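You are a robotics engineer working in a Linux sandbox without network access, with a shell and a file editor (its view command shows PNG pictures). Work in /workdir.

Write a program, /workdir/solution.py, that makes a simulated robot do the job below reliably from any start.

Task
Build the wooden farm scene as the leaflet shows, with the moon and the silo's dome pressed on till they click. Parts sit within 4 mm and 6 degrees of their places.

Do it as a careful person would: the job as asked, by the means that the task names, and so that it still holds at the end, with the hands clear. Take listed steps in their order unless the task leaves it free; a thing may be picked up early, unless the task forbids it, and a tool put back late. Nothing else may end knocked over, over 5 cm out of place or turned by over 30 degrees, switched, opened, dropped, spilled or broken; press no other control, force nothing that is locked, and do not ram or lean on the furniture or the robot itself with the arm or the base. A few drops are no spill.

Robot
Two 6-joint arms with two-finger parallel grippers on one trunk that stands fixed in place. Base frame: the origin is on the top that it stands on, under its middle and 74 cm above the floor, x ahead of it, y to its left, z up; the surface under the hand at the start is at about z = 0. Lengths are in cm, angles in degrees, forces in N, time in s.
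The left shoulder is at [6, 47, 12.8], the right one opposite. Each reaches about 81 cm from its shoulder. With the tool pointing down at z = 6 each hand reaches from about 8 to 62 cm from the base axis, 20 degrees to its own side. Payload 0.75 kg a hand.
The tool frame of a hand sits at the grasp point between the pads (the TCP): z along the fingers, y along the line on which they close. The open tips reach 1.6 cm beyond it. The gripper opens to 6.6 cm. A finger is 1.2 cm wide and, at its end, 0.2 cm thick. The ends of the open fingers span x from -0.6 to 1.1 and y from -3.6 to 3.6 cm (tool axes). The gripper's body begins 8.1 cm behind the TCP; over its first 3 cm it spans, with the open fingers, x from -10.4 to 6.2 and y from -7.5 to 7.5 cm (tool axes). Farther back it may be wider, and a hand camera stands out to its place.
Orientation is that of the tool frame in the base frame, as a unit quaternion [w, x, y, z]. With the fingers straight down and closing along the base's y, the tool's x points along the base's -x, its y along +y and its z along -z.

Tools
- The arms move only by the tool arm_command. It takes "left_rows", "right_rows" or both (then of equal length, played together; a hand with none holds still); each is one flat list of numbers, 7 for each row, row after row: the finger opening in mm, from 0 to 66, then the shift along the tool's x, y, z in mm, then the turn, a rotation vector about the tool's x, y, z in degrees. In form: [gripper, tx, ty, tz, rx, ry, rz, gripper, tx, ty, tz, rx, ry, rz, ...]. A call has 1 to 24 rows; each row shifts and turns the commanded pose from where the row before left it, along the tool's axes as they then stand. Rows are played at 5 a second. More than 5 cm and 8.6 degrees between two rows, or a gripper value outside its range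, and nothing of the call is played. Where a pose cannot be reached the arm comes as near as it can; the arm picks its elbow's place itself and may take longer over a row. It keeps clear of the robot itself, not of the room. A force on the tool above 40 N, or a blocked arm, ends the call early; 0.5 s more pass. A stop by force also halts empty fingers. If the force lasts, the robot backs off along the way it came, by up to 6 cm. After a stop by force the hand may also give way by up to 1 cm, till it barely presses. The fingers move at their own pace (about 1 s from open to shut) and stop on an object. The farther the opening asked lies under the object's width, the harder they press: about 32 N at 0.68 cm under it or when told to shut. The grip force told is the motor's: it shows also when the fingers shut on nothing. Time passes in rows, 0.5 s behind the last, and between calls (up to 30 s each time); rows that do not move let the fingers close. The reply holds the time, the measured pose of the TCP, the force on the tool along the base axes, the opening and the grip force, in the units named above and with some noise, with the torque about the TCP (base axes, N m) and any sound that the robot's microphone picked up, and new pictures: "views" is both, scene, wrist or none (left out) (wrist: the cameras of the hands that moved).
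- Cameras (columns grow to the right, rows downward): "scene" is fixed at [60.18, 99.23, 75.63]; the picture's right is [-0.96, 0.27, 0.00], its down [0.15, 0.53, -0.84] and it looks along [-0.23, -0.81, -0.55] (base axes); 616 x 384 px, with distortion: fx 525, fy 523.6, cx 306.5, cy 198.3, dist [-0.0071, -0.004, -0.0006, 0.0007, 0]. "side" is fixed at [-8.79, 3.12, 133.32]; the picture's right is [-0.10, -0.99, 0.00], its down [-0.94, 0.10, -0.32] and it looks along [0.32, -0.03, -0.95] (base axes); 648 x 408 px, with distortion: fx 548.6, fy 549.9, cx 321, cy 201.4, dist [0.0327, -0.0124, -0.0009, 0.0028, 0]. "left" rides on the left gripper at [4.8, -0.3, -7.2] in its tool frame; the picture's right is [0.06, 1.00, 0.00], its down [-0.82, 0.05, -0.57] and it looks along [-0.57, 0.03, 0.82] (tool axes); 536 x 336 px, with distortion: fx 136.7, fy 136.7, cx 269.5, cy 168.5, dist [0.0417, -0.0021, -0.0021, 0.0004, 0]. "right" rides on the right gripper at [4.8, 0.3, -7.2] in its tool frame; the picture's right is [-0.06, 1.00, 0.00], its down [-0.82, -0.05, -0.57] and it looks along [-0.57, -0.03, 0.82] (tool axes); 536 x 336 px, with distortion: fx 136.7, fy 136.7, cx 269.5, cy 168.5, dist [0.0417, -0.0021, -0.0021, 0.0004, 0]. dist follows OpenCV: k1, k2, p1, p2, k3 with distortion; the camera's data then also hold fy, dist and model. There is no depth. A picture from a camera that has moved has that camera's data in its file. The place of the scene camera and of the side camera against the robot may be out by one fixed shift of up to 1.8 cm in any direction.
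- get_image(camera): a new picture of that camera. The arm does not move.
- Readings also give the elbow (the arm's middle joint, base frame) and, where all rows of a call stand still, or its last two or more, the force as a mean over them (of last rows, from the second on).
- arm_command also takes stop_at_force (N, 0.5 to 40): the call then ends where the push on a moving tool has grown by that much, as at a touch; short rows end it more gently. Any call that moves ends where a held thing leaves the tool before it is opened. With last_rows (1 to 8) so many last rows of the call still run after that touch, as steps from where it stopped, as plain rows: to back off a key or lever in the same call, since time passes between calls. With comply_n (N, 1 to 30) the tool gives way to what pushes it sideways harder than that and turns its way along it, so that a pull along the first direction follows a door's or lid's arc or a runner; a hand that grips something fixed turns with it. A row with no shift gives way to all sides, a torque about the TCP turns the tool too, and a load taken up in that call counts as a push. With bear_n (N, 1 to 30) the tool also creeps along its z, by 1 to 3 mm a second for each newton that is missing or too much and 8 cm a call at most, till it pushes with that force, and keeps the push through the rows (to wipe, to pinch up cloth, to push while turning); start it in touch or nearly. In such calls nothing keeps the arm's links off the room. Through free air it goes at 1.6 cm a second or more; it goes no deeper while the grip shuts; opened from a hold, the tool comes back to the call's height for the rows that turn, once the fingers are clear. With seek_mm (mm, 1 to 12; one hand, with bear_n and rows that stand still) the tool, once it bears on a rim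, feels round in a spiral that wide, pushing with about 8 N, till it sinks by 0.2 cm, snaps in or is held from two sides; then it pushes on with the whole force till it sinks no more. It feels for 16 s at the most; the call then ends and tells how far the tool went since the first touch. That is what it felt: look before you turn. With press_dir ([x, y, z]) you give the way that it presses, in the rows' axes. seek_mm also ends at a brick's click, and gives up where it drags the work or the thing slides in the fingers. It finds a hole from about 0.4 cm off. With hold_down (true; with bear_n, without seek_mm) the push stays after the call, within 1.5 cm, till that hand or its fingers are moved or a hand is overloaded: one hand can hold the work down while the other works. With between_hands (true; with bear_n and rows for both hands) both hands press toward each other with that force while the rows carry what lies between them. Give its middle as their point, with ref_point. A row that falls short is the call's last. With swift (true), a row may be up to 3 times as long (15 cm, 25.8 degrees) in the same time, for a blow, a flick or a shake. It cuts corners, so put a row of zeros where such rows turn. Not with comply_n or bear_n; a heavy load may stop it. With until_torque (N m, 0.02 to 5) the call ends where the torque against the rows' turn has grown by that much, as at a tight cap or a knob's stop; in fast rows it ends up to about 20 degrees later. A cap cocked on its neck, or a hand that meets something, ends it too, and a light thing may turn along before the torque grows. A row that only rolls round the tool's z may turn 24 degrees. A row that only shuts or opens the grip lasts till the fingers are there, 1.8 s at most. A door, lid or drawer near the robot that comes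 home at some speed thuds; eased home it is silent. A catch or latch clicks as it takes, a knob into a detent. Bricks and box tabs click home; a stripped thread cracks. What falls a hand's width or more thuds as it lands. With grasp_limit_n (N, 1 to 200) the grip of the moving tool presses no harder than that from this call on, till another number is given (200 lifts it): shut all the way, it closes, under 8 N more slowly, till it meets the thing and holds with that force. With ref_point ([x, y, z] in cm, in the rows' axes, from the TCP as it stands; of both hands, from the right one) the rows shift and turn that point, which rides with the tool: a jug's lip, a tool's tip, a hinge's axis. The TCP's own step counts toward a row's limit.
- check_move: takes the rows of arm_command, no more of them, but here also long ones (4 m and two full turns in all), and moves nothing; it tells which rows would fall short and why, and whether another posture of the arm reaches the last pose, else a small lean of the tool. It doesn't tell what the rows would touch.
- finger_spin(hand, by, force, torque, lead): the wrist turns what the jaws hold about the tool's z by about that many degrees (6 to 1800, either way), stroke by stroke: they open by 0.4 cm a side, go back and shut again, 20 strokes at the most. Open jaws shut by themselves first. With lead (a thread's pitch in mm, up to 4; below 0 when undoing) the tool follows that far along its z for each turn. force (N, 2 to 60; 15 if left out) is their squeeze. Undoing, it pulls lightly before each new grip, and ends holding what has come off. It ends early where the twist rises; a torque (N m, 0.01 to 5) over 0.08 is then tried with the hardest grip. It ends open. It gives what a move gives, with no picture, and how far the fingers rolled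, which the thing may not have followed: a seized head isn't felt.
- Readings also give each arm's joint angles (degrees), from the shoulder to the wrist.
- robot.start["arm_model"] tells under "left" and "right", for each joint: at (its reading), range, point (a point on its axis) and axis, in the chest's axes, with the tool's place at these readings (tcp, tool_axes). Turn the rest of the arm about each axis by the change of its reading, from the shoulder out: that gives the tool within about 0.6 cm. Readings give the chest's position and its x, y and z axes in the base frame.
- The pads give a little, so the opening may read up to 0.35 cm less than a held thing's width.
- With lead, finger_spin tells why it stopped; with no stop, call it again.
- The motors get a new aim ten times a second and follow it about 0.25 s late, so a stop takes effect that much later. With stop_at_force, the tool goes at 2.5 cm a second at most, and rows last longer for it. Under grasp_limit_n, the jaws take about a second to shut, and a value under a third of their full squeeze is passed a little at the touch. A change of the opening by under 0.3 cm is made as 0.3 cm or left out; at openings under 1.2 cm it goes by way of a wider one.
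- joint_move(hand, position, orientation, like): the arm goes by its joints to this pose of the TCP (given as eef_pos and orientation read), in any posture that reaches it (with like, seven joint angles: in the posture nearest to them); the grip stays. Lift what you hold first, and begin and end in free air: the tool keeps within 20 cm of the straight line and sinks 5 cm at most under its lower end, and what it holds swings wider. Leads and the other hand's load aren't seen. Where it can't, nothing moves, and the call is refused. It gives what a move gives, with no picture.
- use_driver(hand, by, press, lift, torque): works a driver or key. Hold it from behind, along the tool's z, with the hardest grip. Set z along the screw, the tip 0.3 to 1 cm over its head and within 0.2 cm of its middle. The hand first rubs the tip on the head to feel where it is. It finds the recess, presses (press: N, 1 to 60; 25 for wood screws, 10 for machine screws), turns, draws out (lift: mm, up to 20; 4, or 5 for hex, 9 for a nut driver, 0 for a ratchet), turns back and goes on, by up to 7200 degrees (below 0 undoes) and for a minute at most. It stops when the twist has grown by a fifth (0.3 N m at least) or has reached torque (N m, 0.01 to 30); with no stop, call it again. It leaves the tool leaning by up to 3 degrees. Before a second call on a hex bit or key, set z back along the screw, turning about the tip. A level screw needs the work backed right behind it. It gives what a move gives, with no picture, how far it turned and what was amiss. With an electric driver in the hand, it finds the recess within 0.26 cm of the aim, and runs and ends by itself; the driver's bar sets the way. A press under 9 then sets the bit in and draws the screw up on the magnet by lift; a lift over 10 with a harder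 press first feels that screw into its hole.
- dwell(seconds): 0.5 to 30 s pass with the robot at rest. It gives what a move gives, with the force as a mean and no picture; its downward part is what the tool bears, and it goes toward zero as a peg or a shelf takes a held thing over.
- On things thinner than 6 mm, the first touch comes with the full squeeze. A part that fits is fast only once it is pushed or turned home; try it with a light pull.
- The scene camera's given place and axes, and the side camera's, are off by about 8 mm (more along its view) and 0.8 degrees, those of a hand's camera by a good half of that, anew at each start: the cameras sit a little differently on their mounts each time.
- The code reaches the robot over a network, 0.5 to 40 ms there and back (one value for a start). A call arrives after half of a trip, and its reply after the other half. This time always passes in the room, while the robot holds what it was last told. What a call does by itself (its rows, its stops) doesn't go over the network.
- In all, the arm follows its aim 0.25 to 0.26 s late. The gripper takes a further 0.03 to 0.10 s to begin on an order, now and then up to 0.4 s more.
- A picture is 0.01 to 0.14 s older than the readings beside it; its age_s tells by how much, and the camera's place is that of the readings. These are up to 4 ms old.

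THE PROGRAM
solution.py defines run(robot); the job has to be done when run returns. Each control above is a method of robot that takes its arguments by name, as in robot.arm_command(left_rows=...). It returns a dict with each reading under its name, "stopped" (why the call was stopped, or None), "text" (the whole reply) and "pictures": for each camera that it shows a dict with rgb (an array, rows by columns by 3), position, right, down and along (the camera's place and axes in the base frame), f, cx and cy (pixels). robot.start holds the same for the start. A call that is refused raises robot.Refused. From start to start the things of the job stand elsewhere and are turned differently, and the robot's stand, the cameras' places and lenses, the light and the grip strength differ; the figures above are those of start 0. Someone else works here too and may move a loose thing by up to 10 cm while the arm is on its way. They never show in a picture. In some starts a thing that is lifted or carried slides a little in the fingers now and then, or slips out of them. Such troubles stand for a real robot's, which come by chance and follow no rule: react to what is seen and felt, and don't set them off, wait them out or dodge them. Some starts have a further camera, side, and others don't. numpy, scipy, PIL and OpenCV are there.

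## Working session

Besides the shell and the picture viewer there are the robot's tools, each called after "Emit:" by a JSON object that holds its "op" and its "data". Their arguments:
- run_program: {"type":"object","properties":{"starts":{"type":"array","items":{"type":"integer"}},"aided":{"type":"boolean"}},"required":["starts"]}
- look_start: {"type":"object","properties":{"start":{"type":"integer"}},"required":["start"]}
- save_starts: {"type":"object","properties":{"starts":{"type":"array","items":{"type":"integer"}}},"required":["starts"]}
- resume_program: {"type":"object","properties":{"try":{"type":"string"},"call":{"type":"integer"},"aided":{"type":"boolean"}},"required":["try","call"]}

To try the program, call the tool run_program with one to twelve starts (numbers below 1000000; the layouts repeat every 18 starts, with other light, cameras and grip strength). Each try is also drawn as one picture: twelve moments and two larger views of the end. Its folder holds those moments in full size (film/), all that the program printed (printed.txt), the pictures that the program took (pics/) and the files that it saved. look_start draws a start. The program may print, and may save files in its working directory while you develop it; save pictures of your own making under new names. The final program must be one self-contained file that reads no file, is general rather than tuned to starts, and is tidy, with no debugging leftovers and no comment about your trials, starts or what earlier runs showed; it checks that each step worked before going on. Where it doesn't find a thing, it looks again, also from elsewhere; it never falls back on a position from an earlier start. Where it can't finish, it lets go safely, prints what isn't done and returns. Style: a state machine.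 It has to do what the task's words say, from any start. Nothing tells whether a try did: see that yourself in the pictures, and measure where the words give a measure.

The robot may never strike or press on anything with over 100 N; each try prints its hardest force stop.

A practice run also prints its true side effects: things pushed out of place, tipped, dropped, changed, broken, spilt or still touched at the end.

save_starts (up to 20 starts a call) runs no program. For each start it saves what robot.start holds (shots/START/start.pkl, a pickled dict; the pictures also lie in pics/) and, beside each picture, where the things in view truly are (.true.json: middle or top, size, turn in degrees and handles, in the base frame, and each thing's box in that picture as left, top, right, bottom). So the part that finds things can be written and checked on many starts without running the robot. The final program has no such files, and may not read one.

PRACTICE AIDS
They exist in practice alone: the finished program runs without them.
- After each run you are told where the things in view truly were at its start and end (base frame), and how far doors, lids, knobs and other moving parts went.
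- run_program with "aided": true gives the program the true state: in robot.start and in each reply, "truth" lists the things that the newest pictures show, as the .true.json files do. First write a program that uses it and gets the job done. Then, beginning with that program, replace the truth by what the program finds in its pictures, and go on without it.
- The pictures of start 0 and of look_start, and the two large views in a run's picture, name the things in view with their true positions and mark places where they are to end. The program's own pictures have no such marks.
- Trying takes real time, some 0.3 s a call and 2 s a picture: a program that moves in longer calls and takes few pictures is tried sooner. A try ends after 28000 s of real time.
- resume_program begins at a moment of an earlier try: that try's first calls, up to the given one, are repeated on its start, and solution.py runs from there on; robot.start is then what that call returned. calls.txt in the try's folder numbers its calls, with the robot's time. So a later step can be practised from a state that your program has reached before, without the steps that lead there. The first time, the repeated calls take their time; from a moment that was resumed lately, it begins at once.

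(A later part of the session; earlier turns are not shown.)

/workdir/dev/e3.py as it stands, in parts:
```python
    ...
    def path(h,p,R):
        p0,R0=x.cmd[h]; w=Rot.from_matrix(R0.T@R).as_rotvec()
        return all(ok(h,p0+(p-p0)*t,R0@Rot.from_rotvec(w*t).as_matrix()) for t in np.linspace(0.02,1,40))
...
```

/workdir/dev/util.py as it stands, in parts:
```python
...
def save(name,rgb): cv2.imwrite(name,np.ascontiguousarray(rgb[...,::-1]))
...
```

Emit:
{"op": "run_program", "data": {"starts": [152,153,154,155,156,157,158,159,160,161,162,163]}}

```text
start 152: the program ran to its end; ended at 1921 s after 1390 calls; force stops 0; side effects: none; picture: runs/068_start152/film.png
truly, at the start (base frame, cm): farm plinth middle [35.2, 3.5, 2.5], turned -90.0 degrees; night sky panel middle [52.0, 30.4, 8.4], turned -90.0 degrees; wide hill middle [44.9, 30.5, 5.3], turned -90.0 degrees; dark green hill middle [38.4, 37.0, 3.7], turned -90.0 degrees; ploughed hill middle [38.3, 24.0, 3.4], turned -90.0 degrees; picket fence middle [31.9, 36.5, 2.6], turned -90.0 degrees; picket fence middle [31.8, 25.5, 2.6], turned -90.0 degrees; wooden cow middle [25.4, 30.9, 3.0], turned -90.0 degrees; tall fir middle [49.6, -6.7, 5.0], turned 150.0 degrees; short fir middle [44.9, -19.1, 4.0], turned 75.0 degrees; short fir middle [47.8, -37.9, 3.4], turned 116.0 degrees; autumn tree middle [37.9, -37.7, 2.7], turned 13.0 degrees; wooden barn middle [52.3, 10.9, 2.8], turned -18.0 degrees; barn roof middle [19.3, -17.7, 1.8], turned 144.0 degrees; wooden house middle [56.3, -32.0, 2.8], turned 21.0 degrees; house roof middle [30.6, -35.1, 2.1], turned -76.0 degrees
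truly, at the end (base frame, cm): farm plinth middle [35.0, 3.5, 2.5], turned -90.0 degrees; night sky panel middle [42.5, 3.4, 9.7], turned -90.0 degrees; wide hill middle [40.3, 3.5, 6.6], turned -90.0 degrees; dark green hill middle [38.3, 9.0, 5.0], turned -90.0 degrees; ploughed hill middle [38.2, -2.0, 4.7], turned -90.0 degrees; picket fence middle [27.4, 11.0, 3.9], turned 90.0 degrees; picket fence middle [27.4, -4.0, 3.9], turned -90.0 degrees; wooden cow middle [27.8, 3.8, 4.3], turned -91.0 degrees; tall fir middle [35.6, -6.5, 6.3], turned 107.0 degrees; short fir middle [30.5, 13.5, 5.3], turned 92.0 degrees; short fir middle [30.4, -6.5, 5.3], turned -141.0 degrees; autumn tree middle [31.4, 2.3, 4.5], turned 89.0 degrees; wooden barn middle [34.3, 9.7, 5.4], turned -90.0 degrees; barn roof middle [34.3, 9.7, 8.3], turned 89.0 degrees; wooden house middle [33.6, -1.7, 5.6], turned -90.0 degrees; house roof middle [33.7, -1.7, 8.7], turned 90.0 degrees

start 153: the program ran to its end; ended at 1974 s after 1527 calls; force stops 0; side effects: none; picture: runs/068_start153/film.png
truly, at the start (base frame, cm): farm plinth middle [40.9, -3.5, 2.5], turned -175.0 degrees; night sky panel middle [51.6, 25.0, 8.4], turned -90.0 degrees; wide hill middle [44.5, 25.0, 5.3], turned -90.0 degrees; dark green hill middle [38.0, 31.5, 3.7], turned -90.0 degrees; ploughed hill middle [38.0, 18.5, 3.4], turned -90.0 degrees; picket fence middle [31.5, 31.0, 2.6], turned -90.0 degrees; picket fence middle [31.5, 20.0, 2.6], turned -90.0 degrees; wooden cow middle [25.0, 25.4, 3.0], turned -90.0 degrees; tall fir middle [47.9, -19.8, 5.0], turned 77.0 degrees; short fir middle [51.3, -40.9, 4.0], turned -124.0 degrees; short fir middle [53.5, -30.8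, 4.0], turned 140.0 degrees; autumn tree middle [40.5, -39.0, 3.3], turned 57.0 degrees; wooden barn middle [41.5, -22.0, 2.8], turned -90.0 degrees; barn roof middle [33.0, -22.0, 2.1], turned -90.0 degrees; wooden house middle [34.8, -27.9, 3.0], turned 4.0 degrees; house roof middle [19.7, -27.9, 1.8], turned 82.0 degrees
truly, at the end (base frame, cm): farm plinth middle [34.8, -1.3, 2.5], turned -97.0 degrees; night sky panel middle [42.1, -2.1, 9.7], turned -97.0 degrees; wide hill middle [40.0, -1.9, 6.6], turned -97.0 degrees; dark green hill middle [38.6, 3.8, 5.0], turned -97.0 degrees; ploughed hill middle [37.3, -7.1, 4.7], turned -97.0 degrees; picket fence middle [28.1, 7.0, 3.9], turned -96.0 degrees; picket fence middle [26.4, -7.9, 3.9], turned -97.0 degrees; wooden cow middle [27.6, -0.2, 4.3], turned -97.0 degrees; tall fir middle [34.4, -11.1, 6.3], turned 30.0 degrees; short fir middle [31.3, 9.2, 5.3], turned -42.0 degrees; short fir middle [29.1, -10.7, 5.3], turned -178.0 degrees; autumn tree middle [31.1, -2.1, 4.5], turned -34.0 degrees; wooden barn middle [34.7, 5.0, 5.4], turned -97.0 degrees; barn roof middle [34.7, 5.0, 8.3], turned -97.0 degrees; wooden house middle [32.8, -6.3, 5.6], turned -97.0 degrees; house roof middle [32.8, -6.3, 8.7], turned 82.0 degrees

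start 154: the program ran to its end; ended at 2099 s after 1553 calls; force stops 0; side effects: none; picture: runs/068_start154/film.png
truly, at the start (base frame, cm): farm plinth middle [35.0, 3.0, 2.5], turned -90.0 degrees; night sky panel middle [51.6, 30.0, 8.4], turned -90.0 degrees; wide hill middle [44.5, 30.0, 5.3], turned -90.0 degrees; dark green hill middle [38.0, 36.5, 3.7], turned -90.0 degrees; ploughed hill middle [38.0, 23.5, 3.4], turned -90.0 degrees; picket fence middle [31.5, 36.0, 2.6], turned -90.0 degrees; picket fence middle [31.5, 25.0, 2.6], turned -90.0 degrees; wooden cow middle [25.0, 30.4, 3.0], turned -90.0 degrees; tall fir middle [50.0, -5.0, 5.0], turned 71.0 degrees; short fir middle [40.5, -33.4, 4.0], turned 156.0 degrees; short fir middle [62.7, -31.4, 1.2], turned 67.0 degrees; autumn tree middle [48.8, -34.1, 3.3], turned 120.0 degrees; wooden barn middle [52.5, 13.0, 2.8], turned 161.0 degrees; barn roof middle [33.0, -17.0, 2.1], turned -90.0 degrees; wooden house middle [34.0, -34.7, 3.0], turned 53.0 degrees; house roof middle [19.2, -22.8, 1.7], turned 90.0 degrees
truly, at the end (base frame, cm): farm plinth middle [34.9, 3.0, 2.5], turned -90.0 degrees; night sky panel middle [42.4, 3.0, 9.7], turned -90.0 degrees; wide hill middle [40.2, 3.0, 6.6], turned -90.0 degrees; dark green hill middle [38.1, 8.5, 5.0], turned -90.0 degrees; ploughed hill middle [38.1, -2.5, 4.7], turned -90.0 degrees; picket fence middle [27.4, 10.5, 3.9], turned 90.0 degrees; picket fence middle [27.3, -4.5, 3.9], turned -90.0 degrees; wooden cow middle [27.8, 3.3, 4.3], turned -90.0 degrees; tall fir middle [35.5, -7.0, 6.3], turned 10.0 degrees; short fir middle [30.3, 13.0, 5.3], turned -146.0 degrees; short fir middle [30.3, -7.0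, 5.3], turned 154.0 degrees; autumn tree middle [31.3, 1.8, 4.5], turned 110.0 degrees; wooden barn middle [34.2, 9.2, 5.4], turned -91.0 degrees; barn roof middle [34.2, 9.2, 8.3], turned -91.0 degrees; wooden house middle [33.5, -2.2, 5.6], turned -90.0 degrees; house roof middle [33.5, -2.2, 8.7], turned 89.0 degrees

start 155: the program ran to its end; ended at 1914 s after 1471 calls; force stops 0; side effects: none; picture: runs/068_start155/film.png
truly, at the start (base frame, cm): farm plinth middle [35.0, 3.0, 2.5], turned -90.0 degrees; night sky panel middle [51.6, 30.0, 8.4], turned -90.0 degrees; wide hill middle [44.5, 30.0, 5.3], turned -90.0 degrees; dark green hill middle [38.0, 36.5, 3.7], turned -90.0 degrees; ploughed hill middle [38.0, 23.5, 3.4], turned -90.0 degrees; picket fence middle [31.5, 36.0, 2.6], turned -90.0 degrees; picket fence middle [31.5, 25.0, 2.6], turned -90.0 degrees; wooden cow middle [25.0, 30.4, 3.0], turned -90.0 degrees; tall fir middle [51.7, 3.7, 5.0], turned -118.0 degrees; short fir middle [44.7, -22.8, 4.0], turned -164.0 degrees; short fir middle [47.1, -31.6, 4.0], turned -123.0 degrees; autumn tree middle [53.4, -35.3, 3.3], turned -54.0 degrees; wooden barn middle [38.1, -18.6, 2.8], turned -47.0 degrees; barn roof middle [13.0, -25.7, 1.5], turned -66.0 degrees; wooden house middle [40.4, -28.0, 3.0], turned 29.0 degrees; house roof middle [33.0, -25.5, 2.1], turned -90.0 degrees
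truly, at the end (base frame, cm): farm plinth middle [34.9, 3.0, 2.5], turned -90.0 degrees; night sky panel middle [42.3, 3.1, 9.7], turned -90.0 degrees; wide hill middle [40.2, 3.1, 6.6], turned -90.0 degrees; dark green hill middle [38.1, 8.5, 5.0], turned -90.0 degrees; ploughed hill middle [38.1, -2.4, 4.7], turned -90.0 degrees; picket fence middle [27.3, 10.5, 3.9], turned -89.0 degrees; picket fence middle [27.3, -4.5, 3.9], turned -90.0 degrees; wooden cow middle [27.7, 3.4, 4.3], turned -90.0 degrees; tall fir middle [35.5, -6.9, 6.3], turned 172.0 degrees; short fir middle [30.3, 13.0, 5.3], turned -122.0 degrees; short fir middle [30.3, -7.0, 5.3], turned -89.0 degrees; autumn tree middle [31.3, 1.9, 4.5], turned -171.0 degrees; wooden barn middle [34.1, 9.3, 5.4], turned -90.0 degrees; barn roof middle [34.2, 9.3, 8.3], turned 91.0 degrees; wooden house middle [33.5, -2.1, 5.6], turned -90.0 degrees; house roof middle [33.6, -2.2, 8.7], turned 90.0 degrees

start 156: the program ran to its end; ended at 1842 s after 1411 calls; force stops 0; side effects: none; picture: runs/068_start156/film.png
truly, at the start (base frame, cm): farm plinth middle [35.0, -2.0, 2.5], turned -90.0 degrees; night sky panel middle [51.6, 25.0, 8.4], turned -90.0 degrees; wide hill middle [44.5, 25.0, 5.3], turned -90.0 degrees; dark green hill middle [38.0, 31.5, 3.7], turned -90.0 degrees; ploughed hill middle [38.0, 18.5, 3.4], turned -90.0 degrees; picket fence middle [31.5, 31.0, 2.6], turned -90.0 degrees; picket fence middle [31.5, 20.0, 2.6], turned -90.0 degrees; wooden cow middle [25.0, 25.4, 3.0], turned -90.0 degrees; tall fir middle [48.6, 0.7, 5.0], turned 174.0 degrees; short fir middle [55.9, -32.6, 3.4], turned -163.0 degrees; short fir middle [45.8, -29.5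, 4.0], turned 87.0 degrees; autumn tree middle [41.8, -24.1, 3.3], turned -9.0 degrees; wooden barn middle [33.8, -22.4, 2.8], turned 162.0 degrees; barn roof middle [32.6, -30.2, 2.1], turned -3.0 degrees; wooden house middle [49.6, -40.8, 3.0], turned 114.0 degrees; house roof middle [18.3, -26.4, 1.8], turned 140.0 degrees
truly, at the end (base frame, cm): farm plinth middle [35.0, -2.0, 2.5], turned -90.0 degrees; night sky panel middle [42.4, -2.0, 9.7], turned -90.0 degrees; wide hill middle [40.3, -2.0, 6.6], turned -90.0 degrees; dark green hill middle [38.2, 3.5, 5.0], turned -90.0 degrees; ploughed hill middle [38.2, -7.5, 4.7], turned -90.0 degrees; picket fence middle [27.4, 5.5, 3.9], turned -90.0 degrees; picket fence middle [27.4, -9.5, 3.9], turned -90.0 degrees; wooden cow middle [27.8, -1.6, 4.3], turned -90.0 degrees; tall fir middle [35.6, -12.0, 6.3], turned 91.0 degrees; short fir middle [30.4, -12.0, 5.3], turned 169.0 degrees; short fir middle [30.4, 8.0, 5.3], turned -23.0 degrees; autumn tree middle [31.4, -3.2, 4.5], turned -35.0 degrees; wooden barn middle [34.2, 4.2, 5.4], turned -90.0 degrees; barn roof middle [34.2, 4.2, 8.3], turned 90.0 degrees; wooden house middle [33.6, -7.2, 5.6], turned -91.0 degrees; house roof middle [33.6, -7.2, 8.7], turned 89.0 degrees

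start 157: the program ran to its end; ended at 1810 s after 1349 calls; force stops 0; side effects: none; picture: runs/068_start157/film.png
truly, at the start (base frame, cm): farm plinth middle [35.0, 3.0, 2.5], turned -90.0 degrees; night sky panel middle [51.6, 30.0, 8.4], turned -90.0 degrees; wide hill middle [44.5, 30.0, 5.3], turned -90.0 degrees; dark green hill middle [38.0, 36.5, 3.7], turned -90.0 degrees; ploughed hill middle [38.0, 23.5, 3.4], turned -90.0 degrees; picket fence middle [31.5, 36.0, 2.6], turned -90.0 degrees; picket fence middle [31.5, 25.0, 2.6], turned -90.0 degrees; wooden cow middle [25.0, 30.4, 3.0], turned -90.0 degrees; tall fir middle [48.3, -15.6, 5.0], turned 35.0 degrees; short fir middle [36.0, -33.0, 4.0], turned -86.0 degrees; short fir middle [48.0, -29.5, 4.0], turned -5.0 degrees; autumn tree middle [40.9, -36.5, 3.3], turned 167.0 degrees; wooden barn middle [49.4, 9.4, 2.8], turned 143.0 degrees; barn roof middle [29.6, -35.1, 2.1], turned 174.0 degrees; wooden house middle [55.6, -32.6, 2.9], turned 133.0 degrees; house roof middle [32.4, -21.9, 2.1], turned -150.0 degrees
truly, at the end (base frame, cm): farm plinth middle [35.0, 3.0, 2.5], turned -90.0 degrees; night sky panel middle [42.4, 3.0, 9.7], turned -90.0 degrees; wide hill middle [40.3, 3.0, 6.6], turned -90.0 degrees; dark green hill middle [38.2, 8.5, 5.0], turned -90.0 degrees; ploughed hill middle [38.2, -2.5, 4.7], turned -90.0 degrees; picket fence middle [27.4, 10.5, 3.9], turned 91.0 degrees; picket fence middle [27.4, -4.5, 3.9], turned -90.0 degrees; wooden cow middle [27.8, 3.3, 4.3], turned -90.0 degrees; tall fir middle [35.6, -7.0, 6.3], turned 53.0 degrees; short fir middle [30.4, 13.0, 5.3], turned 23.0 degrees; short fir middle [30.4,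 -7.0, 5.3], turned 38.0 degrees; autumn tree middle [31.4, 1.8, 4.5], turned -151.0 degrees; wooden barn middle [34.2, 9.2, 5.4], turned -90.0 degrees; barn roof middle [34.3, 9.3, 8.3], turned -91.0 degrees; wooden house middle [33.6, -2.2, 5.6], turned -90.0 degrees; house roof middle [33.7, -2.2, 8.7], turned -91.0 degrees

start 158: the program ran to its end; ended at 868 s after 597 calls; force stops 0; side effects: none; picture: runs/068_start158/film.png
truly, at the start (base frame, cm): farm plinth middle [38.2, 2.9, 2.5], turned -5.0 degrees; night sky panel middle [51.6, 30.0, 8.4], turned -90.0 degrees; wide hill middle [44.5, 30.0, 5.3], turned -90.0 degrees; dark green hill middle [38.0, 36.5, 3.7], turned -90.0 degrees; ploughed hill middle [38.0, 23.5, 3.4], turned -90.0 degrees; picket fence middle [31.5, 36.0, 2.6], turned -90.0 degrees; picket fence middle [31.5, 25.0, 2.6], turned -90.0 degrees; wooden cow middle [25.0, 30.4, 3.0], turned -90.0 degrees; tall fir middle [46.7, -16.3, 5.0], turned 118.0 degrees; short fir middle [51.4, -19.4, 4.0], turned -153.0 degrees; short fir middle [50.4, -31.8, 4.0], turned -134.0 degrees; autumn tree middle [52.2, -36.7, 3.3], turned -136.0 degrees; wooden barn middle [41.1, -14.7, 2.8], turned -60.0 degrees; barn roof middle [32.9, -15.6, 2.1], turned -27.0 degrees; wooden house middle [37.5, -33.5, 3.0], turned 162.0 degrees; house roof middle [26.4, -25.9, 2.1], turned -110.0 degrees
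truly, at the end (base frame, cm): farm plinth middle [33.8, 1.9, 2.5], turned -85.0 degrees; night sky panel middle [41.2, 2.5, 9.7], turned -85.0 degrees; wide hill middle [39.1, 2.3, 6.6], turned -85.0 degrees; dark green hill middle [35.2, 32.4, 1.6], turned -98.0 degrees; ploughed hill middle [37.4, -3.3, 4.7], turned -85.0 degrees; picket fence middle [31.5, 36.0, 2.6], turned -90.0 degrees; picket fence middle [31.5, 25.0, 2.6], turned -90.0 degrees; wooden cow middle [25.0, 30.3, 3.0], turned -90.0 degrees; tall fir middle [46.7, -16.3, 5.0], turned 118.0 degrees; short fir middle [51.4, -19.4, 4.0], turned -153.0 degrees; short fir middle [50.4, -31.8, 4.0], turned -135.0 degrees; autumn tree middle [52.2, -36.7, 3.3], turned -136.0 degrees; wooden barn middle [14.8, -9.7, 2.2], turned 30.0 degrees; barn roof middle [32.9, -15.6, 2.1], turned -27.0 degrees; wooden house middle [37.5, -33.5, 3.0], turned 162.0 degrees; house roof middle [26.4, -25.9, 2.1], turned -110.0 degrees
Stopped because no hand can bring the green hill to its place. Not done: green hill, house, silo, barn, house roof, dome, barn roof, tall fir, left fir, right fir, autumn tree, cow, left fence, right fence.

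start 159: the program ran to its end; ended at 1950 s after 1467 calls; force stops 0; side effects: none; picture: runs/068_start159/film.png
truly, at the start (base frame, cm): farm plinth middle [38.2, 1.9, 2.5], turned 100.0 degrees; night sky panel middle [51.6, 30.0, 8.4], turned -90.0 degrees; wide hill middle [44.5, 30.0, 5.3], turned -90.0 degrees; dark green hill middle [38.0, 36.5, 3.7], turned -90.0 degrees; ploughed hill middle [38.0, 23.5, 3.4], turned -90.0 degrees; picket fence middle [31.5, 36.0, 2.6], turned -90.0 degrees; picket fence middle [31.5, 25.0, 2.6], turned -90.0 degrees; wooden cow middle [25.0, 30.4, 3.0], turned -90.0 degrees; tall fir middle [53.8, -4.1, 5.0], turned 135.0 degrees; short fir middle [37.5, -23.1, 4.0], turned -179.0 degrees; short fir middle [54.3, -21.4, 4.0], turned 60.0 degrees; autumn tree middle [54.5, -36.2, 3.3], turned -114.0 degrees; wooden barn middle [41.5, -17.0, 2.8], turned -90.0 degrees; barn roof middle [32.5, -35.3, 2.1], turned 68.0 degrees; wooden house middle [44.5, -27.2, 3.0], turned 42.0 degrees; house roof middle [13.2, -19.4, 1.5], turned -90.0 degrees
truly, at the end (base frame, cm): farm plinth middle [33.9, 1.8, 2.5], turned -94.0 degrees; night sky panel middle [41.3, 1.3, 9.7], turned -94.0 degrees; wide hill middle [39.2, 1.4, 6.6], turned -94.0 degrees; dark green hill middle [37.5, 7.0, 5.0], turned -94.0 degrees; ploughed hill middle [36.7, -4.0, 4.7], turned -94.0 degrees; picket fence middle [26.8, 9.8, 3.9], turned 86.0 degrees; picket fence middle [25.8, -5.2, 3.9], turned -95.0 degrees; wooden cow middle [26.7, 2.6, 4.3], turned -94.0 degrees; tall fir middle [33.8, -8.2, 6.3], turned 104.0 degrees; short fir middle [30.0, 12.1, 5.3], turned 99.0 degrees; short fir middle [28.6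, -7.8, 5.3], turned 60.0 degrees; autumn tree middle [30.2, 0.9, 4.5], turned 120.0 degrees; wooden barn middle [33.6, 8.0, 5.4], turned -94.0 degrees; barn roof middle [33.6, 8.1, 8.3], turned 86.0 degrees; wooden house middle [32.1, -3.3, 5.6], turned -95.0 degrees; house roof middle [32.1, -3.3, 8.7], turned -95.0 degrees

start 160: the program ran to its end; ended at 1985 s after 1494 calls; force stops 0; side effects: none; picture: runs/068_start160/film.png
truly, at the start (base frame, cm): farm plinth middle [35.0, 3.0, 2.5], turned -90.0 degrees; night sky panel middle [51.6, 30.0, 8.4], turned -90.0 degrees; wide hill middle [44.5, 30.0, 5.3], turned -90.0 degrees; dark green hill middle [38.0, 36.5, 3.7], turned -90.0 degrees; ploughed hill middle [38.0, 23.5, 3.4], turned -90.0 degrees; picket fence middle [31.5, 36.0, 2.6], turned -90.0 degrees; picket fence middle [31.5, 25.0, 2.6], turned -90.0 degrees; wooden cow middle [25.0, 30.4, 3.0], turned -90.0 degrees; tall fir middle [45.5, -17.8, 5.0], turned 72.0 degrees; short fir middle [35.3, -31.2, 4.0], turned 34.0 degrees; short fir middle [55.8, -28.3, 3.4], turned -98.0 degrees; autumn tree middle [47.7, -31.8, 3.3], turned -90.0 degrees; wooden barn middle [49.0, 8.7, 2.8], turned 136.0 degrees; barn roof middle [32.6, -22.7, 2.1], turned -112.0 degrees; wooden house middle [46.3, -24.2, 3.0], turned 151.0 degrees; house roof middle [28.2, -31.4, 2.1], turned -137.0 degrees
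truly, at the end (base frame, cm): farm plinth middle [35.0, 3.0, 2.5], turned -90.0 degrees; night sky panel middle [42.4, 3.0, 9.7], turned -90.0 degrees; wide hill middle [40.3, 3.0, 6.6], turned -90.0 degrees; dark green hill middle [38.2, 8.5, 5.0], turned -90.0 degrees; ploughed hill middle [38.2, -2.5, 4.7], turned -90.0 degrees; picket fence middle [27.4, 10.5, 3.9], turned 90.0 degrees; picket fence middle [27.4, -4.5, 3.9], turned -90.0 degrees; wooden cow middle [27.8, 3.3, 4.3], turned -91.0 degrees; tall fir middle [35.6, -7.0, 6.3], turned 134.0 degrees; short fir middle [30.4, -7.0, 5.3], turned 62.0 degrees; short fir middle [30.4, 13.0, 5.3], turned -41.0 degrees; autumn tree middle [31.4, 1.8, 4.5], turned -167.0 degrees; wooden barn middle [34.2, 9.2, 5.4], turned -91.0 degrees; barn roof middle [34.3, 9.3, 8.3], turned -91.0 degrees; wooden house middle [33.6, -2.2, 5.6], turned -90.0 degrees; house roof middle [33.6, -2.2, 8.7], turned -90.0 degrees

start 161: the program ran to its end; ended at 2013 s after 1554 calls; force stops 0; side effects: none; picture: runs/068_start161/film.png
truly, at the start (base frame, cm): farm plinth middle [37.0, 1.8, 2.5], turned 14.0 degrees; night sky panel middle [51.6, 30.0, 8.4], turned -90.0 degrees; wide hill middle [44.5, 30.0, 5.3], turned -90.0 degrees; dark green hill middle [38.0, 36.5, 3.7], turned -90.0 degrees; ploughed hill middle [38.0, 23.5, 3.4], turned -90.0 degrees; picket fence middle [31.5, 36.0, 2.6], turned -90.0 degrees; picket fence middle [31.5, 25.0, 2.6], turned -90.0 degrees; wooden cow middle [25.0, 30.4, 3.0], turned -90.0 degrees; tall fir middle [45.8, -16.5, 5.0], turned 175.0 degrees; short fir middle [35.2, -26.3, 4.0], turned 37.0 degrees; short fir middle [50.5, -21.4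, 4.0], turned 8.0 degrees; autumn tree middle [42.7, -31.4, 3.3], turned 4.0 degrees; wooden barn middle [41.5, -17.0, 2.8], turned -90.0 degrees; barn roof middle [33.0, -15.0, 2.1], turned 176.0 degrees; wooden house middle [54.0, -33.1, 3.0], turned -18.0 degrees; house roof middle [32.5, -32.0, 2.1], turned 83.0 degrees
truly, at the end (base frame, cm): farm plinth middle [34.8, 1.8, 2.5], turned -83.0 degrees; night sky panel middle [42.2, 2.7, 9.7], turned -83.0 degrees; wide hill middle [40.1, 2.5, 6.6], turned -83.0 degrees; dark green hill middle [37.3, 7.7, 5.0], turned -83.0 degrees; ploughed hill middle [38.7, -3.2, 4.7], turned -83.0 degrees; picket fence middle [26.4, 8.3, 3.9], turned -83.0 degrees; picket fence middle [28.1, -6.5, 3.9], turned -83.0 degrees; wooden cow middle [27.6, 1.3, 4.3], turned -83.0 degrees; tall fir middle [36.6, -8.0, 6.3], turned -136.0 degrees; short fir middle [29.0, 11.2, 5.3], turned -37.0 degrees; short fir middle [31.4, -8.7, 5.3], turned 56.0 degrees; autumn tree middle [31.4, 0.2, 4.5], turned 74.0 degrees; wooden barn middle [33.3, 7.9, 5.4], turned -84.0 degrees; barn roof middle [33.3, 7.9, 8.3], turned 96.0 degrees; wooden house middle [34.0, -3.5, 5.6], turned -84.0 degrees; house roof middle [34.0, -3.5, 8.7], turned -84.0 degrees

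start 162: the program ran to its end; ended at 2180 s after 1549 calls; force stops 0; side effects: none; picture: runs/068_start162/film.png
truly, at the start (base frame, cm): farm plinth middle [30.0, -2.0, 2.5], turned -90.0 degrees; night sky panel middle [46.6, 25.0, 8.4], turned -90.0 degrees; wide hill middle [39.5, 25.0, 5.3], turned -90.0 degrees; dark green hill middle [33.0, 31.5, 3.7], turned -90.0 degrees; ploughed hill middle [33.0, 18.5, 3.4], turned -90.0 degrees; picket fence middle [26.5, 31.0, 2.6], turned -90.0 degrees; picket fence middle [26.5, 20.0, 2.6], turned -90.0 degrees; wooden cow middle [20.0, 25.4, 3.0], turned -90.0 degrees; tall fir middle [46.6, -12.7, 5.0], turned 48.0 degrees; short fir middle [42.6, -41.9, 4.0], turned 111.0 degrees; short fir middle [33.8, -35.8, 4.0], turned 10.0 degrees; autumn tree middle [52.7, -31.8, 1.1], turned 115.0 degrees; wooden barn middle [44.3, -1.8, 2.8], turned -126.0 degrees; barn roof middle [28.0, -22.0, 2.1], turned -90.0 degrees; wooden house middle [41.1, -24.8, 3.0], turned -169.0 degrees; house roof middle [22.0, -30.6, 2.1], turned -144.0 degrees
truly, at the end (base frame, cm): farm plinth middle [30.0, -2.0, 2.5], turned -90.0 degrees; night sky panel middle [37.4, -2.0, 9.7], turned -90.0 degrees; wide hill middle [35.3, -1.9, 6.6], turned -90.0 degrees; dark green hill middle [33.2, 3.6, 5.0], turned -90.0 degrees; ploughed hill middle [33.2, -7.5, 4.7], turned -90.0 degrees; picket fence middle [22.4, 5.5, 3.9], turned -90.0 degrees; picket fence middle [22.4, -9.5, 3.9], turned -91.0 degrees; wooden cow middle [22.8, -1.7, 4.3], turned -90.0 degrees; tall fir middle [30.6, -12.0, 6.3], turned -4.0 degrees; short fir middle [25.4, -12.0, 5.3], turned 117.0 degrees; short fir middle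 [25.4, 8.1, 5.3], turned -173.0 degrees; autumn tree middle [26.4, -3.1, 4.5], turned 101.0 degrees; wooden barn middle [29.2, 4.3, 5.4], turned -90.0 degrees; barn roof middle [29.2, 4.3, 8.3], turned -90.0 degrees; wooden house middle [28.6, -7.1, 5.6], turned -90.0 degrees; house roof middle [28.6, -7.1, 8.7], turned -90.0 degrees

start 163: the program ran to its end; ended at 2022 s after 1562 calls; force stops 0; side effects: none; picture: runs/068_start163/film.png
truly, at the start (base frame, cm): farm plinth middle [35.0, 3.0, 2.5], turned -90.0 degrees; night sky panel middle [51.6, 30.0, 8.4], turned -90.0 degrees; wide hill middle [44.5, 30.0, 5.3], turned -90.0 degrees; dark green hill middle [38.0, 36.5, 3.7], turned -90.0 degrees; ploughed hill middle [38.0, 23.5, 3.4], turned -90.0 degrees; picket fence middle [31.5, 36.0, 2.6], turned -90.0 degrees; picket fence middle [31.5, 25.0, 2.6], turned -90.0 degrees; wooden cow middle [25.0, 30.4, 3.0], turned -90.0 degrees; tall fir middle [51.4, -7.1, 5.0], turned 158.0 degrees; short fir middle [54.8, -36.4, 4.0], turned -83.0 degrees; short fir middle [42.4, -23.1, 4.0], turned -75.0 degrees; autumn tree middle [44.2, -36.6, 3.3], turned -132.0 degrees; wooden barn middle [37.4, -17.2, 2.8], turned -78.0 degrees; barn roof middle [28.9, -36.5, 2.1], turned 80.0 degrees; wooden house middle [55.8, -30.9, 2.9], turned 100.0 degrees; house roof middle [31.1, -28.4, 2.1], turned 6.0 degrees
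truly, at the end (base frame, cm): farm plinth middle [34.9, 3.0, 2.5], turned -90.0 degrees; night sky panel middle [42.4, 3.0, 9.7], turned -90.0 degrees; wide hill middle [40.2, 3.0, 6.6], turned -90.0 degrees; dark green hill middle [38.1, 8.5, 5.0], turned -90.0 degrees; ploughed hill middle [38.1, -2.5, 4.7], turned -90.0 degrees; picket fence middle [27.3, 10.5, 3.9], turned -90.0 degrees; picket fence middle [27.4, -4.5, 3.9], turned -90.0 degrees; wooden cow middle [27.8, 3.3, 4.3], turned -90.0 degrees; tall fir middle [35.5, -7.0, 6.3], turned 124.0 degrees; short fir middle [30.3, -7.0, 5.3], turned -41.0 degrees; short fir middle [30.3, 13.0, 5.3], turned -36.0 degrees; autumn tree middle [31.4, 1.8, 4.5], turned -107.0 degrees; wooden barn middle [34.2, 9.2, 5.4], turned -90.0 degrees; barn roof middle [34.2, 9.3, 8.3], turned -91.0 degrees; wooden house middle [33.5, -2.2, 5.6], turned -91.0 degrees; house roof middle [33.5, -2.1, 8.7], turned 88.0 degrees
```

```bash
cd /workdir/dev; cat ../runs/068*/printed.txt; cat mt.py; for d in ../runs/068*; do echo $d $(ls $d/pics/*.png | tail -4 | xargs -n1 basename) $(grep -ci snap $d/calls.txt); done; ls ../runs/068_start152 ../runs/068_start152/film; sed -n 500,503p ../runs/068_start152/calls.txt | cut -c1-200
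```

```text
Stopped because no hand can bring the green hill to its place. Not done: green hill, house, silo, barn, house roof, dome, barn roof, tall fir, left fir, right fir, autumn tree, cow, left fence, right fence.
import sys,glob
from PIL import Image,ImageDraw
run=sys.argv[1]; cols=int(sys.argv[2]); ns=sys.argv[3:]
w,h=(536,336) if cols<=2 else (400,280)
W=Image.new('RGB',(w*cols,h*((len(ns)+cols-1)//cols)))
for i,n in enumerate(ns):
    f=glob.glob(f'/workdir/runs/{run}/pics/{int(n):03d}_*.png')[0]; im=Image.open(f).convert('RGB')
    if cols>2: x=(im.width-400)//2; im=im.crop((x,0,x+400,280))
    ImageDraw.Draw(im).text((3,3),f.split('/')[-1],fill='yellow'); W.paste(im,(i%cols*w,i//cols*h))
W.save('/workdir/dev/o.png')
../runs/068_start152 988_right.png 989_left.png 998_right.png 999_left.png 0
../runs/068_start153 964_left.png 972_right.png 975_right.png 979_right.png 0
../runs/068_start154 976_right.png 977_left.png 990_right.png 991_left.png 0
../runs/068_start155 983_right.png 984_left.png 993_right.png 994_left.png 0
../runs/068_start156 984_right.png 985_left.png 994_right.png 995_left.png 0
../runs/068_start157 979_right.png 980_left.png 994_right.png 995_left.png 0
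../runs/068_start158 641_left.png 644_left.png 645_left.png 646_right.png 0
../runs/068_start159 968_right.png 969_left.png 997_right.png 998_left.png 0
../runs/068_start160 964_right.png 968_right.png 989_right.png 990_left.png 0
../runs/068_start161 982_right.png 983_left.png 992_right.png 993_left.png 0
../runs/068_start162 969_right.png 973_right.png 996_right.png 997_left.png 0
../runs/068_start163 971_right.png 972_left.png 981_right.png 982_left.png 0
../runs/068_start152:
calls.txt
film
film.png
pics
printed.txt
solution.py

../runs/068_start152/film:
00_0s.png
01_53s.png
02_100s.png
03_167s.png
04_271s.png
05_423s.png
06_689s.png
07_850s.png
08_1049s.png
09_1300s.png
10_1599s.png
11_1921s.png
500 744.6 s arm_command
501 745.3 s arm_command
502 746.2 s arm_command
503 752.3 s arm_command
```

View /workdir/runs/068_start158/film.png

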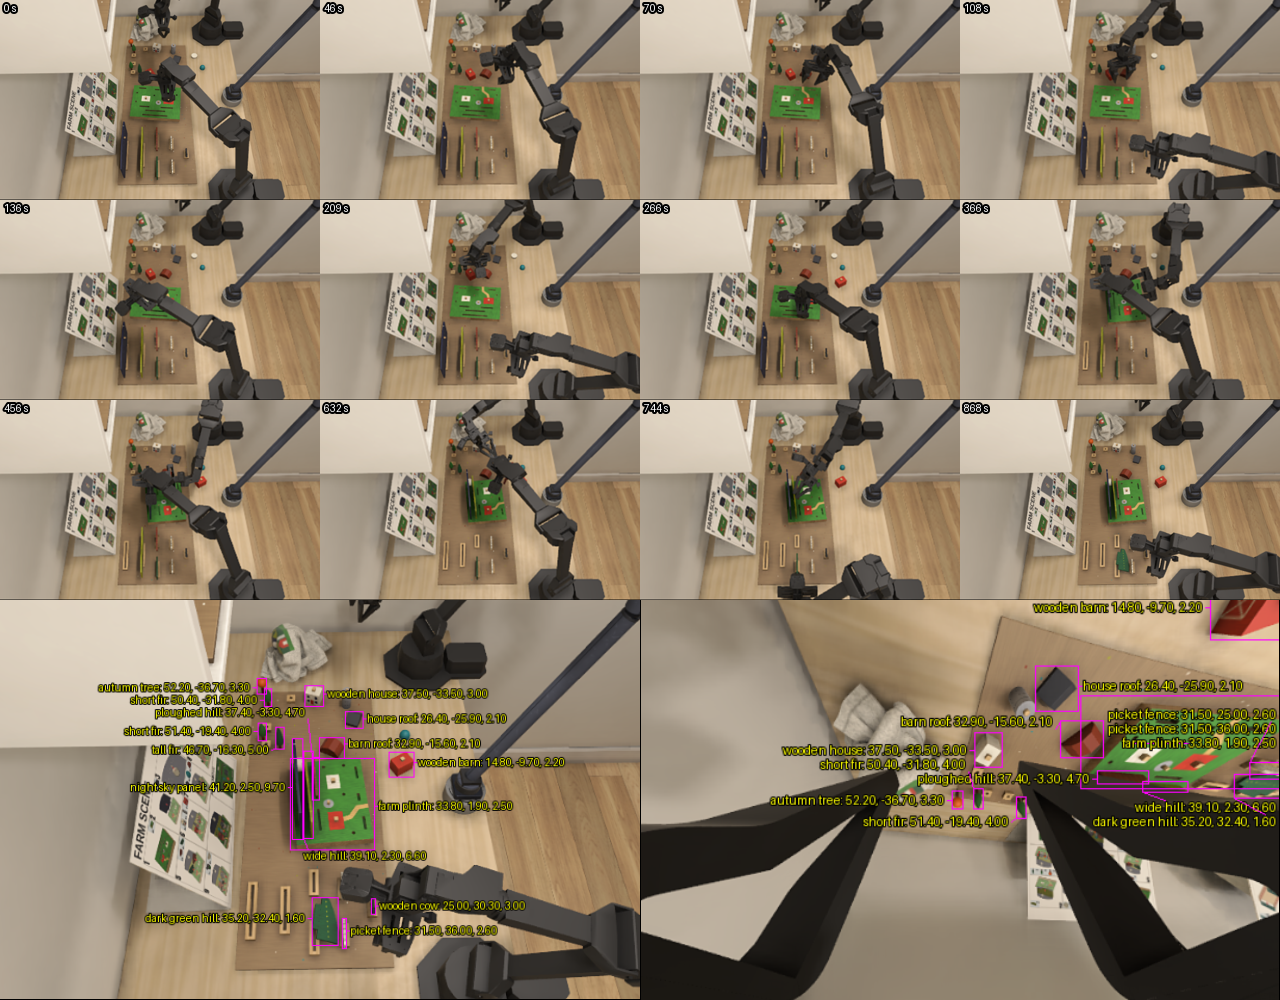

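```bash
cd /workdir/dev; ls ../runs/068_start158/pics/*.png | xargs -n1 basename | sort -n | tail -62 | tr '\n' ' '; echo; tail -95 ../runs/068_start158/calls.txt | awk '{printf "%s:%s:%s ",$1,$2,substr($4,1,1)}'; echo
python3 - <<'E'
import glob,os
from PIL import Image,ImageDraw
ds=[d for d in sorted(glob.glob('/workdir/runs/068*')) if '158' not in d]
W=Image.new('RGB',(4*320,3*260))
for i,d in enumerate(ds):
    fs=sorted(glob.glob(d+'/pics/*.png'),key=lambda f:int(os.path.basename(f).split('_')[0]))
    im=Image.open(fs[-2]).convert('RGB').crop((188,40,348,170)).resize((320,260),Image.LANCZOS)
    ImageDraw.Draw(im).text((3,3),d[-3:],fill='yellow'); W.paste(im,(i%4*320,i//4*260))
W.save('o.png')
E
```

```text
335_right.png 336_left.png 377_right.png 378_left.png 387_left.png 390_left.png 396_left.png 413_right.png 414_left.png 425_left.png 426_right.png 442_left.png 443_right.png 452_left.png 453_right.png 460_left.png 464_left.png 468_left.png 487_right.png 488_left.png 492_right.png 521_right.png 522_left.png 535_right.png 536_left.png 545_right.png 546_left.png 554_left.png 557_left.png 561_left.png 579_right.png 580_left.png 585_left.png 586_right.png 591_left.png 594_left.png 595_left.png 597_right.png 600_left.png 603_left.png 604_left.png 605_right.png 608_left.png 611_left.png 612_left.png 613_right.png 616_left.png 619_left.png 620_left.png 621_right.png 624_left.png 628_left.png 629_left.png 630_right.png 633_left.png 636_left.png 637_left.png 638_right.png 641_left.png 644_left.png 645_left.png 646_right.png 
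503:706.2:a 504:709.9:a 505:711.2:a 506:711.2:g 507:715.0:a 508:716.4:a 509:716.4:g 510:722.5:a 511:724.5:a 512:725.4:a 513:725.4:g 514:726.9:a 515:727.8:a 516:728.9:a 517:730.0:a 518:730.8:a 519:731.5:a 520:732.3:a 521:733.6:a 522:734.5:a 523:735.5:a 524:736.4:a 525:737.1:a 526:738.0:a 527:743.5:a 528:745.0:a 529:746.6:a 530:746.6:g 531:746.6:g 532:752.7:a 533:754.4:a 534:755.8:a 535:758.0:a 536:758.1:g 537:758.1:g 538:763.6:a 539:765.3:a 540:767.0:a 541:768.0:a 542:768.0:g 543:773.2:a 544:774.9:a 545:775.0:g 546:786.0:g 547:786.0:g 548:789.8:a 549:791.4:a 550:791.4:g 551:795.6:a 552:797.1:a 553:797.2:g 554:799.3:g 555:799.4:g 556:804.4:a 557:805.9:a 558:806.0:g 559:809.1:a 560:810.5:a 561:810.5:g 562:812.7:g 563:812.8:g 564:814.2:a 565:815.4:a 566:815.4:g 567:817.8:a 568:819.1:a 569:819.1:g 570:821.3:g 571:821.3:g 572:825.3:a 573:827.1:a 574:827.1:g 575:831.2:a 576:832.7:a 577:832.7:g 578:835.0:g 579:835.0:g 580:839.8:a 581:841.2:a 582:841.2:g 583:845.6:a 584:847.2:a 585:847.2:g 586:849.4:g 587:849.4:g 588:854.1:a 589:855.6:a 590:855.6:g 591:860.1:a 592:861.6:a 593:861.6:g 594:863.8:g 595:863.9:g 596:866.4:a 597:867.9:a 
```

View /workdir/dev/o.png

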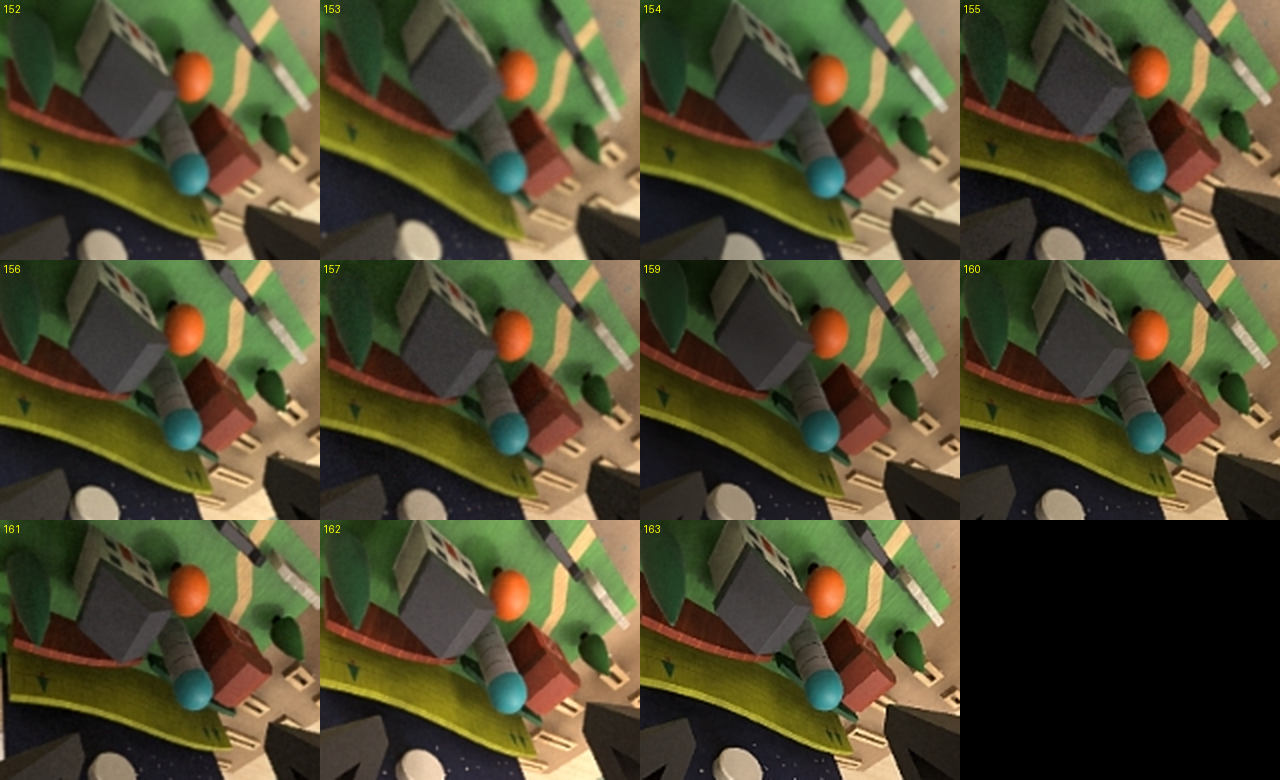

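```bash
cd /workdir/dev; python3 mt.py 068_start158 3 557 561 579 580 585 586 591 594 600; grep -n "def sits_right" -A5 src/b_kit.py; cat src/f_plan.py
```

```text
195:    def sits_right(self):
196-        away, askew = self.misfit
197-        if self.name in CLICKING:
198-            return self.clicked and away < 0.8
199-        return away < 0.4 and (inv(self.goal) @ self.pose)[2, 3] < 0.3 and askew < 5.5 and self.twist < 4
200-


# ---------------------------------------------------------------- choosing grasps

STAND_OFF, LIFT = 5.0, 3.5 * EZ
Way = namedtuple("Way", "cost take put between aside", defaults=((), False))
Hold = namedtuple("Hold", "arm grasp")
MEETINGS = np.array([shift(x, y, z) @ turn(EZ, yaw) @ turn(EY, lean) for lean in (0, 30, -30, 60, -60, 90, -90)
                     for x, z in ((24, 22), (30, 28)) for y in (0, 8, -8) for yaw in range(0, 360, 20)])


class Grasp:
    """A way to hold a part; tool is the tool's pose in the part's axes."""

    def __init__(self, tool, pinch, cost=0.0):
        self.tool, self.pinch, self.width, self.cost = tool, pinch, pinch[2], cost


def squared(hold, former):
    """The hold nearest to this one that the former can become by sliding and turning between the pads."""
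    x, _, z, _, pitch, _ = gap(hold @ inv(former), np.eye(4))
    return shift(x, 0, z) @ turn(EY, pitch / DEG) @ former


def hand_bodies(tool, width):
    return [(FINGERS[side], tool @ shift(y=side * width / 2)) for side in FINGERS] + [(PALM, tool)]


def grasps(part, pinches=None):
    """The ways to hold a part.

    A board is held by its edges only as it has to be when it lies flat: with the very tips.
    For what goes onto another part, a pinch along its x is a makeshift that serves to turn it over.
    """
    found, itself = [], Obstacles([(part.shape, np.eye(4))])
    for pinch in pinches or part.pinches:
        point, axis, _ = pinch
        edgewise, inward = part.name in SLOTS and not axis[1], EY if axis[2] else -EZ
        makeshift = 2.5 * axis[0] * isinstance(part.carrier, Part)
        closings = (axis, -axis) if len(part.turns) == 1 or axis[2] else (axis,)
        for slant, ahead, closing in itertools.product(range(-171, 181, 9), (1.42,) if edgewise else (0.3, 0.75, 1.2), closings):
            tool = pose(np.array([np.cross(closing, inward), closing, inward]).T, point) @ turn(EY, slant) @ shift(-0.25, 0, -ahead)
            pad = apply(tool, [(0.25, 0, z) for z in np.arange(TIP, -0.8, -0.1)])
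            bite = 0.1 * sum(solid.distance(pad - (point @ axis) * axis * (not axis[2])) < 0 for solid in part.shape.solids).sum()
            lever = norm((point - part.shape.centre)[:2]) * (0.06 if part.shape.radius > 4 else 0.3)
            if (not edgewise or abs(tool[1, 2]) > 0.98) and itself.clearance([(PALM, tool)], 0.5) >= 0.5:
                found.append(Grasp(tool, pinch, 1.6 / bite - 0.66 + 0.5 * min(2, (slant / 60) ** 2) + lever + makeshift))
    return found


class Stance:
    """An arm at a part: the part's pose, how wide the fingers may open there, and how awkward it is."""

    def __init__(self, arm, grasp, place, obstacles, lift):
        self.arm, self.grasp, self.place, self.tool = arm, grasp, place, place @ grasp.tool
        self.cost, self.opening = np.inf, None
        backed = arm.solve(np.array([self.tool @ shift(z=-back) for back in (0, 1.5, 3, STAND_OFF)]))
        lifted = arm.solve(np.array([shift(*lift * share) @ self.tool for share in (0.5, 1)]))
        effort, room, elbow_room = strain(np.vstack([backed, lifted])).max(), 1.5, 3.0
        for spare in (0.5, 1.2, 2.2) if np.isfinite(effort) else ():
            opening = min(WIDEST, grasp.width + spare)
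            for q, width in zip([*backed, *lifted], [opening] * 4 + [grasp.width] * 2 * (spare == 0.5)):
                links = arm.bodies(q, width)
                room = obstacles.clearance(links[:2], room, 0)
                if room > 0 and spare == 0.5:
                    elbow_room = obstacles.clearance(links[2:], elbow_room, 0.3)
                if room <= 0 or elbow_room <= 0.3:
                    return
            cost = effort + 0.3 / (room + 0.1) + 0.6 / elbow_room + 0.5 / spare
            if cost < self.cost:
                self.cost, self.opening = cost, opening


class Station:
    """The poses, all equally good, in which a part may be taken or set down, and the best stance for each grasp."""

    def __init__(self, places, obstacles, lift):
        self.places, self.obstacles, self.lift = np.reshape(places, (-1, 4, 4)), obstacles, np.array(lift)
        self.known, self.special = {}, {}

    def efforts(self, arm, grasp):
        return strain(arm.solve(self.places @ grasp.tool)) + 0.61

    def stance(self, arm, grasp):
        if (arm, grasp) not in self.known:
            best, efforts = None, self.efforts(arm, grasp)
            for k in np.argsort(efforts)[:14]:
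                if efforts[k] < (best.cost - 0.1 if best else np.inf):
                    stance = Stance(arm, grasp, self.places[k], self.special.get(arm, self.obstacles), self.lift)
                    if stance.cost < (best.cost if best else np.inf):
                        best = stance
            self.known[arm, grasp] = best
        return self.known[arm, grasp]


def carries(arms, options, stations, most=1):
    """The best ways to serve all these stations with one arm and one grasp, as (cost, stances)."""
    hopes = [(grasp.cost + sum(s.efforts(arm, grasp).min(initial=np.inf) for s in stations), arm, grasp)
             for arm in arms for grasp in options]
    found = []
    for hope, arm, grasp in sorted(hopes, key=lambda h: h[0]):
        if hope >= (found[most - 1][0] - 0.05 * len(found) / most if len(found) >= most else np.inf):
            break
        stances = list(itertools.takewhile(bool, (station.stance(arm, grasp) for station in stations)))
        if len(stances) == len(stations):
            found = sorted(found + [(grasp.cost + sum(s.cost for s in stances), stances)], key=lambda f: f[0])
    return found[:most]


def towing(arms, path, obstacles):
    """The arm and the grasp on the plinth that get farthest along this path, and how far that is."""
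    options = []
    for arm, tips, side, slant in itertools.product(arms, PLINTH_GRIPS, (0, 180), range(-30, 31, 10)):
        grasp = tips @ turn(EZ, side) @ turn(EY, 180 + slant) @ shift(-0.3, 0, -TIP)
        efforts = []
        for place in path:
            joints = arm.solve(np.array([place @ grasp @ shift(z=-back) for back in (0, STAND_OFF)]))
            if strain(joints).max() > 1 or obstacles.clearance(arm.bodies(joints[0], WIDEST), 1) < 1:
                break
            efforts.append(strain(joints).max())
        options.append((len(efforts) - max(efforts, default=0) - abs(slant) / 10, arm, grasp, len(efforts)))
    return max(options, key=lambda option: option[0])[1:]


def relay(takes, puts, places, obstacles, in_air):
    """The best change from one of the grasps that take a part to one that puts it, at one of these poses.

    In the air one hand passes it to the other. Returns [(cost, the four stances)], or [].
    """
    def apart(a, b):
        still = Obstacles(hand_bodies(a.tool, a.width))
        return all(still.clearance(hand_bodies(b.tool @ shift(z=-back), b.width + 1.2), 0.3, 0.25) > 0.25 for back in (0, 2.5, STAND_OFF))

    def effort(stance):
        tools = places @ stance.grasp.tool
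        both = sum(strain(stance.arm.solve(tools @ shift(z=-back))) for back in (0, STAND_OFF))
        return np.where(in_air | (tools[:, 2, 2] < -0.3), both / 2, np.inf)

    @functools.cache
    def there(own, k, other):
        helper = other.arm.bodies(other.arm.solve(places[k] @ other.grasp.tool, within=False), other.grasp.width) if other else []
        return Stance(own.arm, own.grasp, places[k], obstacles.plus(helper), LIFT * (not in_air))

    places, best, tried = np.array(places).reshape(-1, 4, 4), [], 0
    efforts = {stance: effort(stance) for _, (stance,) in takes + puts}
    pairs = [(a + b + (efforts[take] + efforts[put]).min(initial=np.inf), a + b, take, put)
             for a, (take,) in takes for b, (put,) in puts if take.arm is not put.arm or not in_air]
    for hope, cost, take, put in sorted(pairs, key=lambda pair: pair[0]):
        if hope + 1.7 + tried / 100 >= (best[0][0] if best else np.inf) or tried > 3000:
            break
        if in_air and not (apart(take.grasp, put.grasp) and apart(put.grasp, take.grasp)):
            continue
        both = efforts[take] + efforts[put]
        for k in np.argsort(both, kind="stable")[:min(25, np.isfinite(both).sum())]:
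            middle = there(take, k, in_air and put), there(put, k, in_air and take)
            total, tried = cost + middle[0].cost + middle[1].cost, tried + 1
            if total < (best[0][0] if best else np.inf):
                best = [(total, [take, *middle, put])]
            if total < hope + 1.9:
                break
    return best
```

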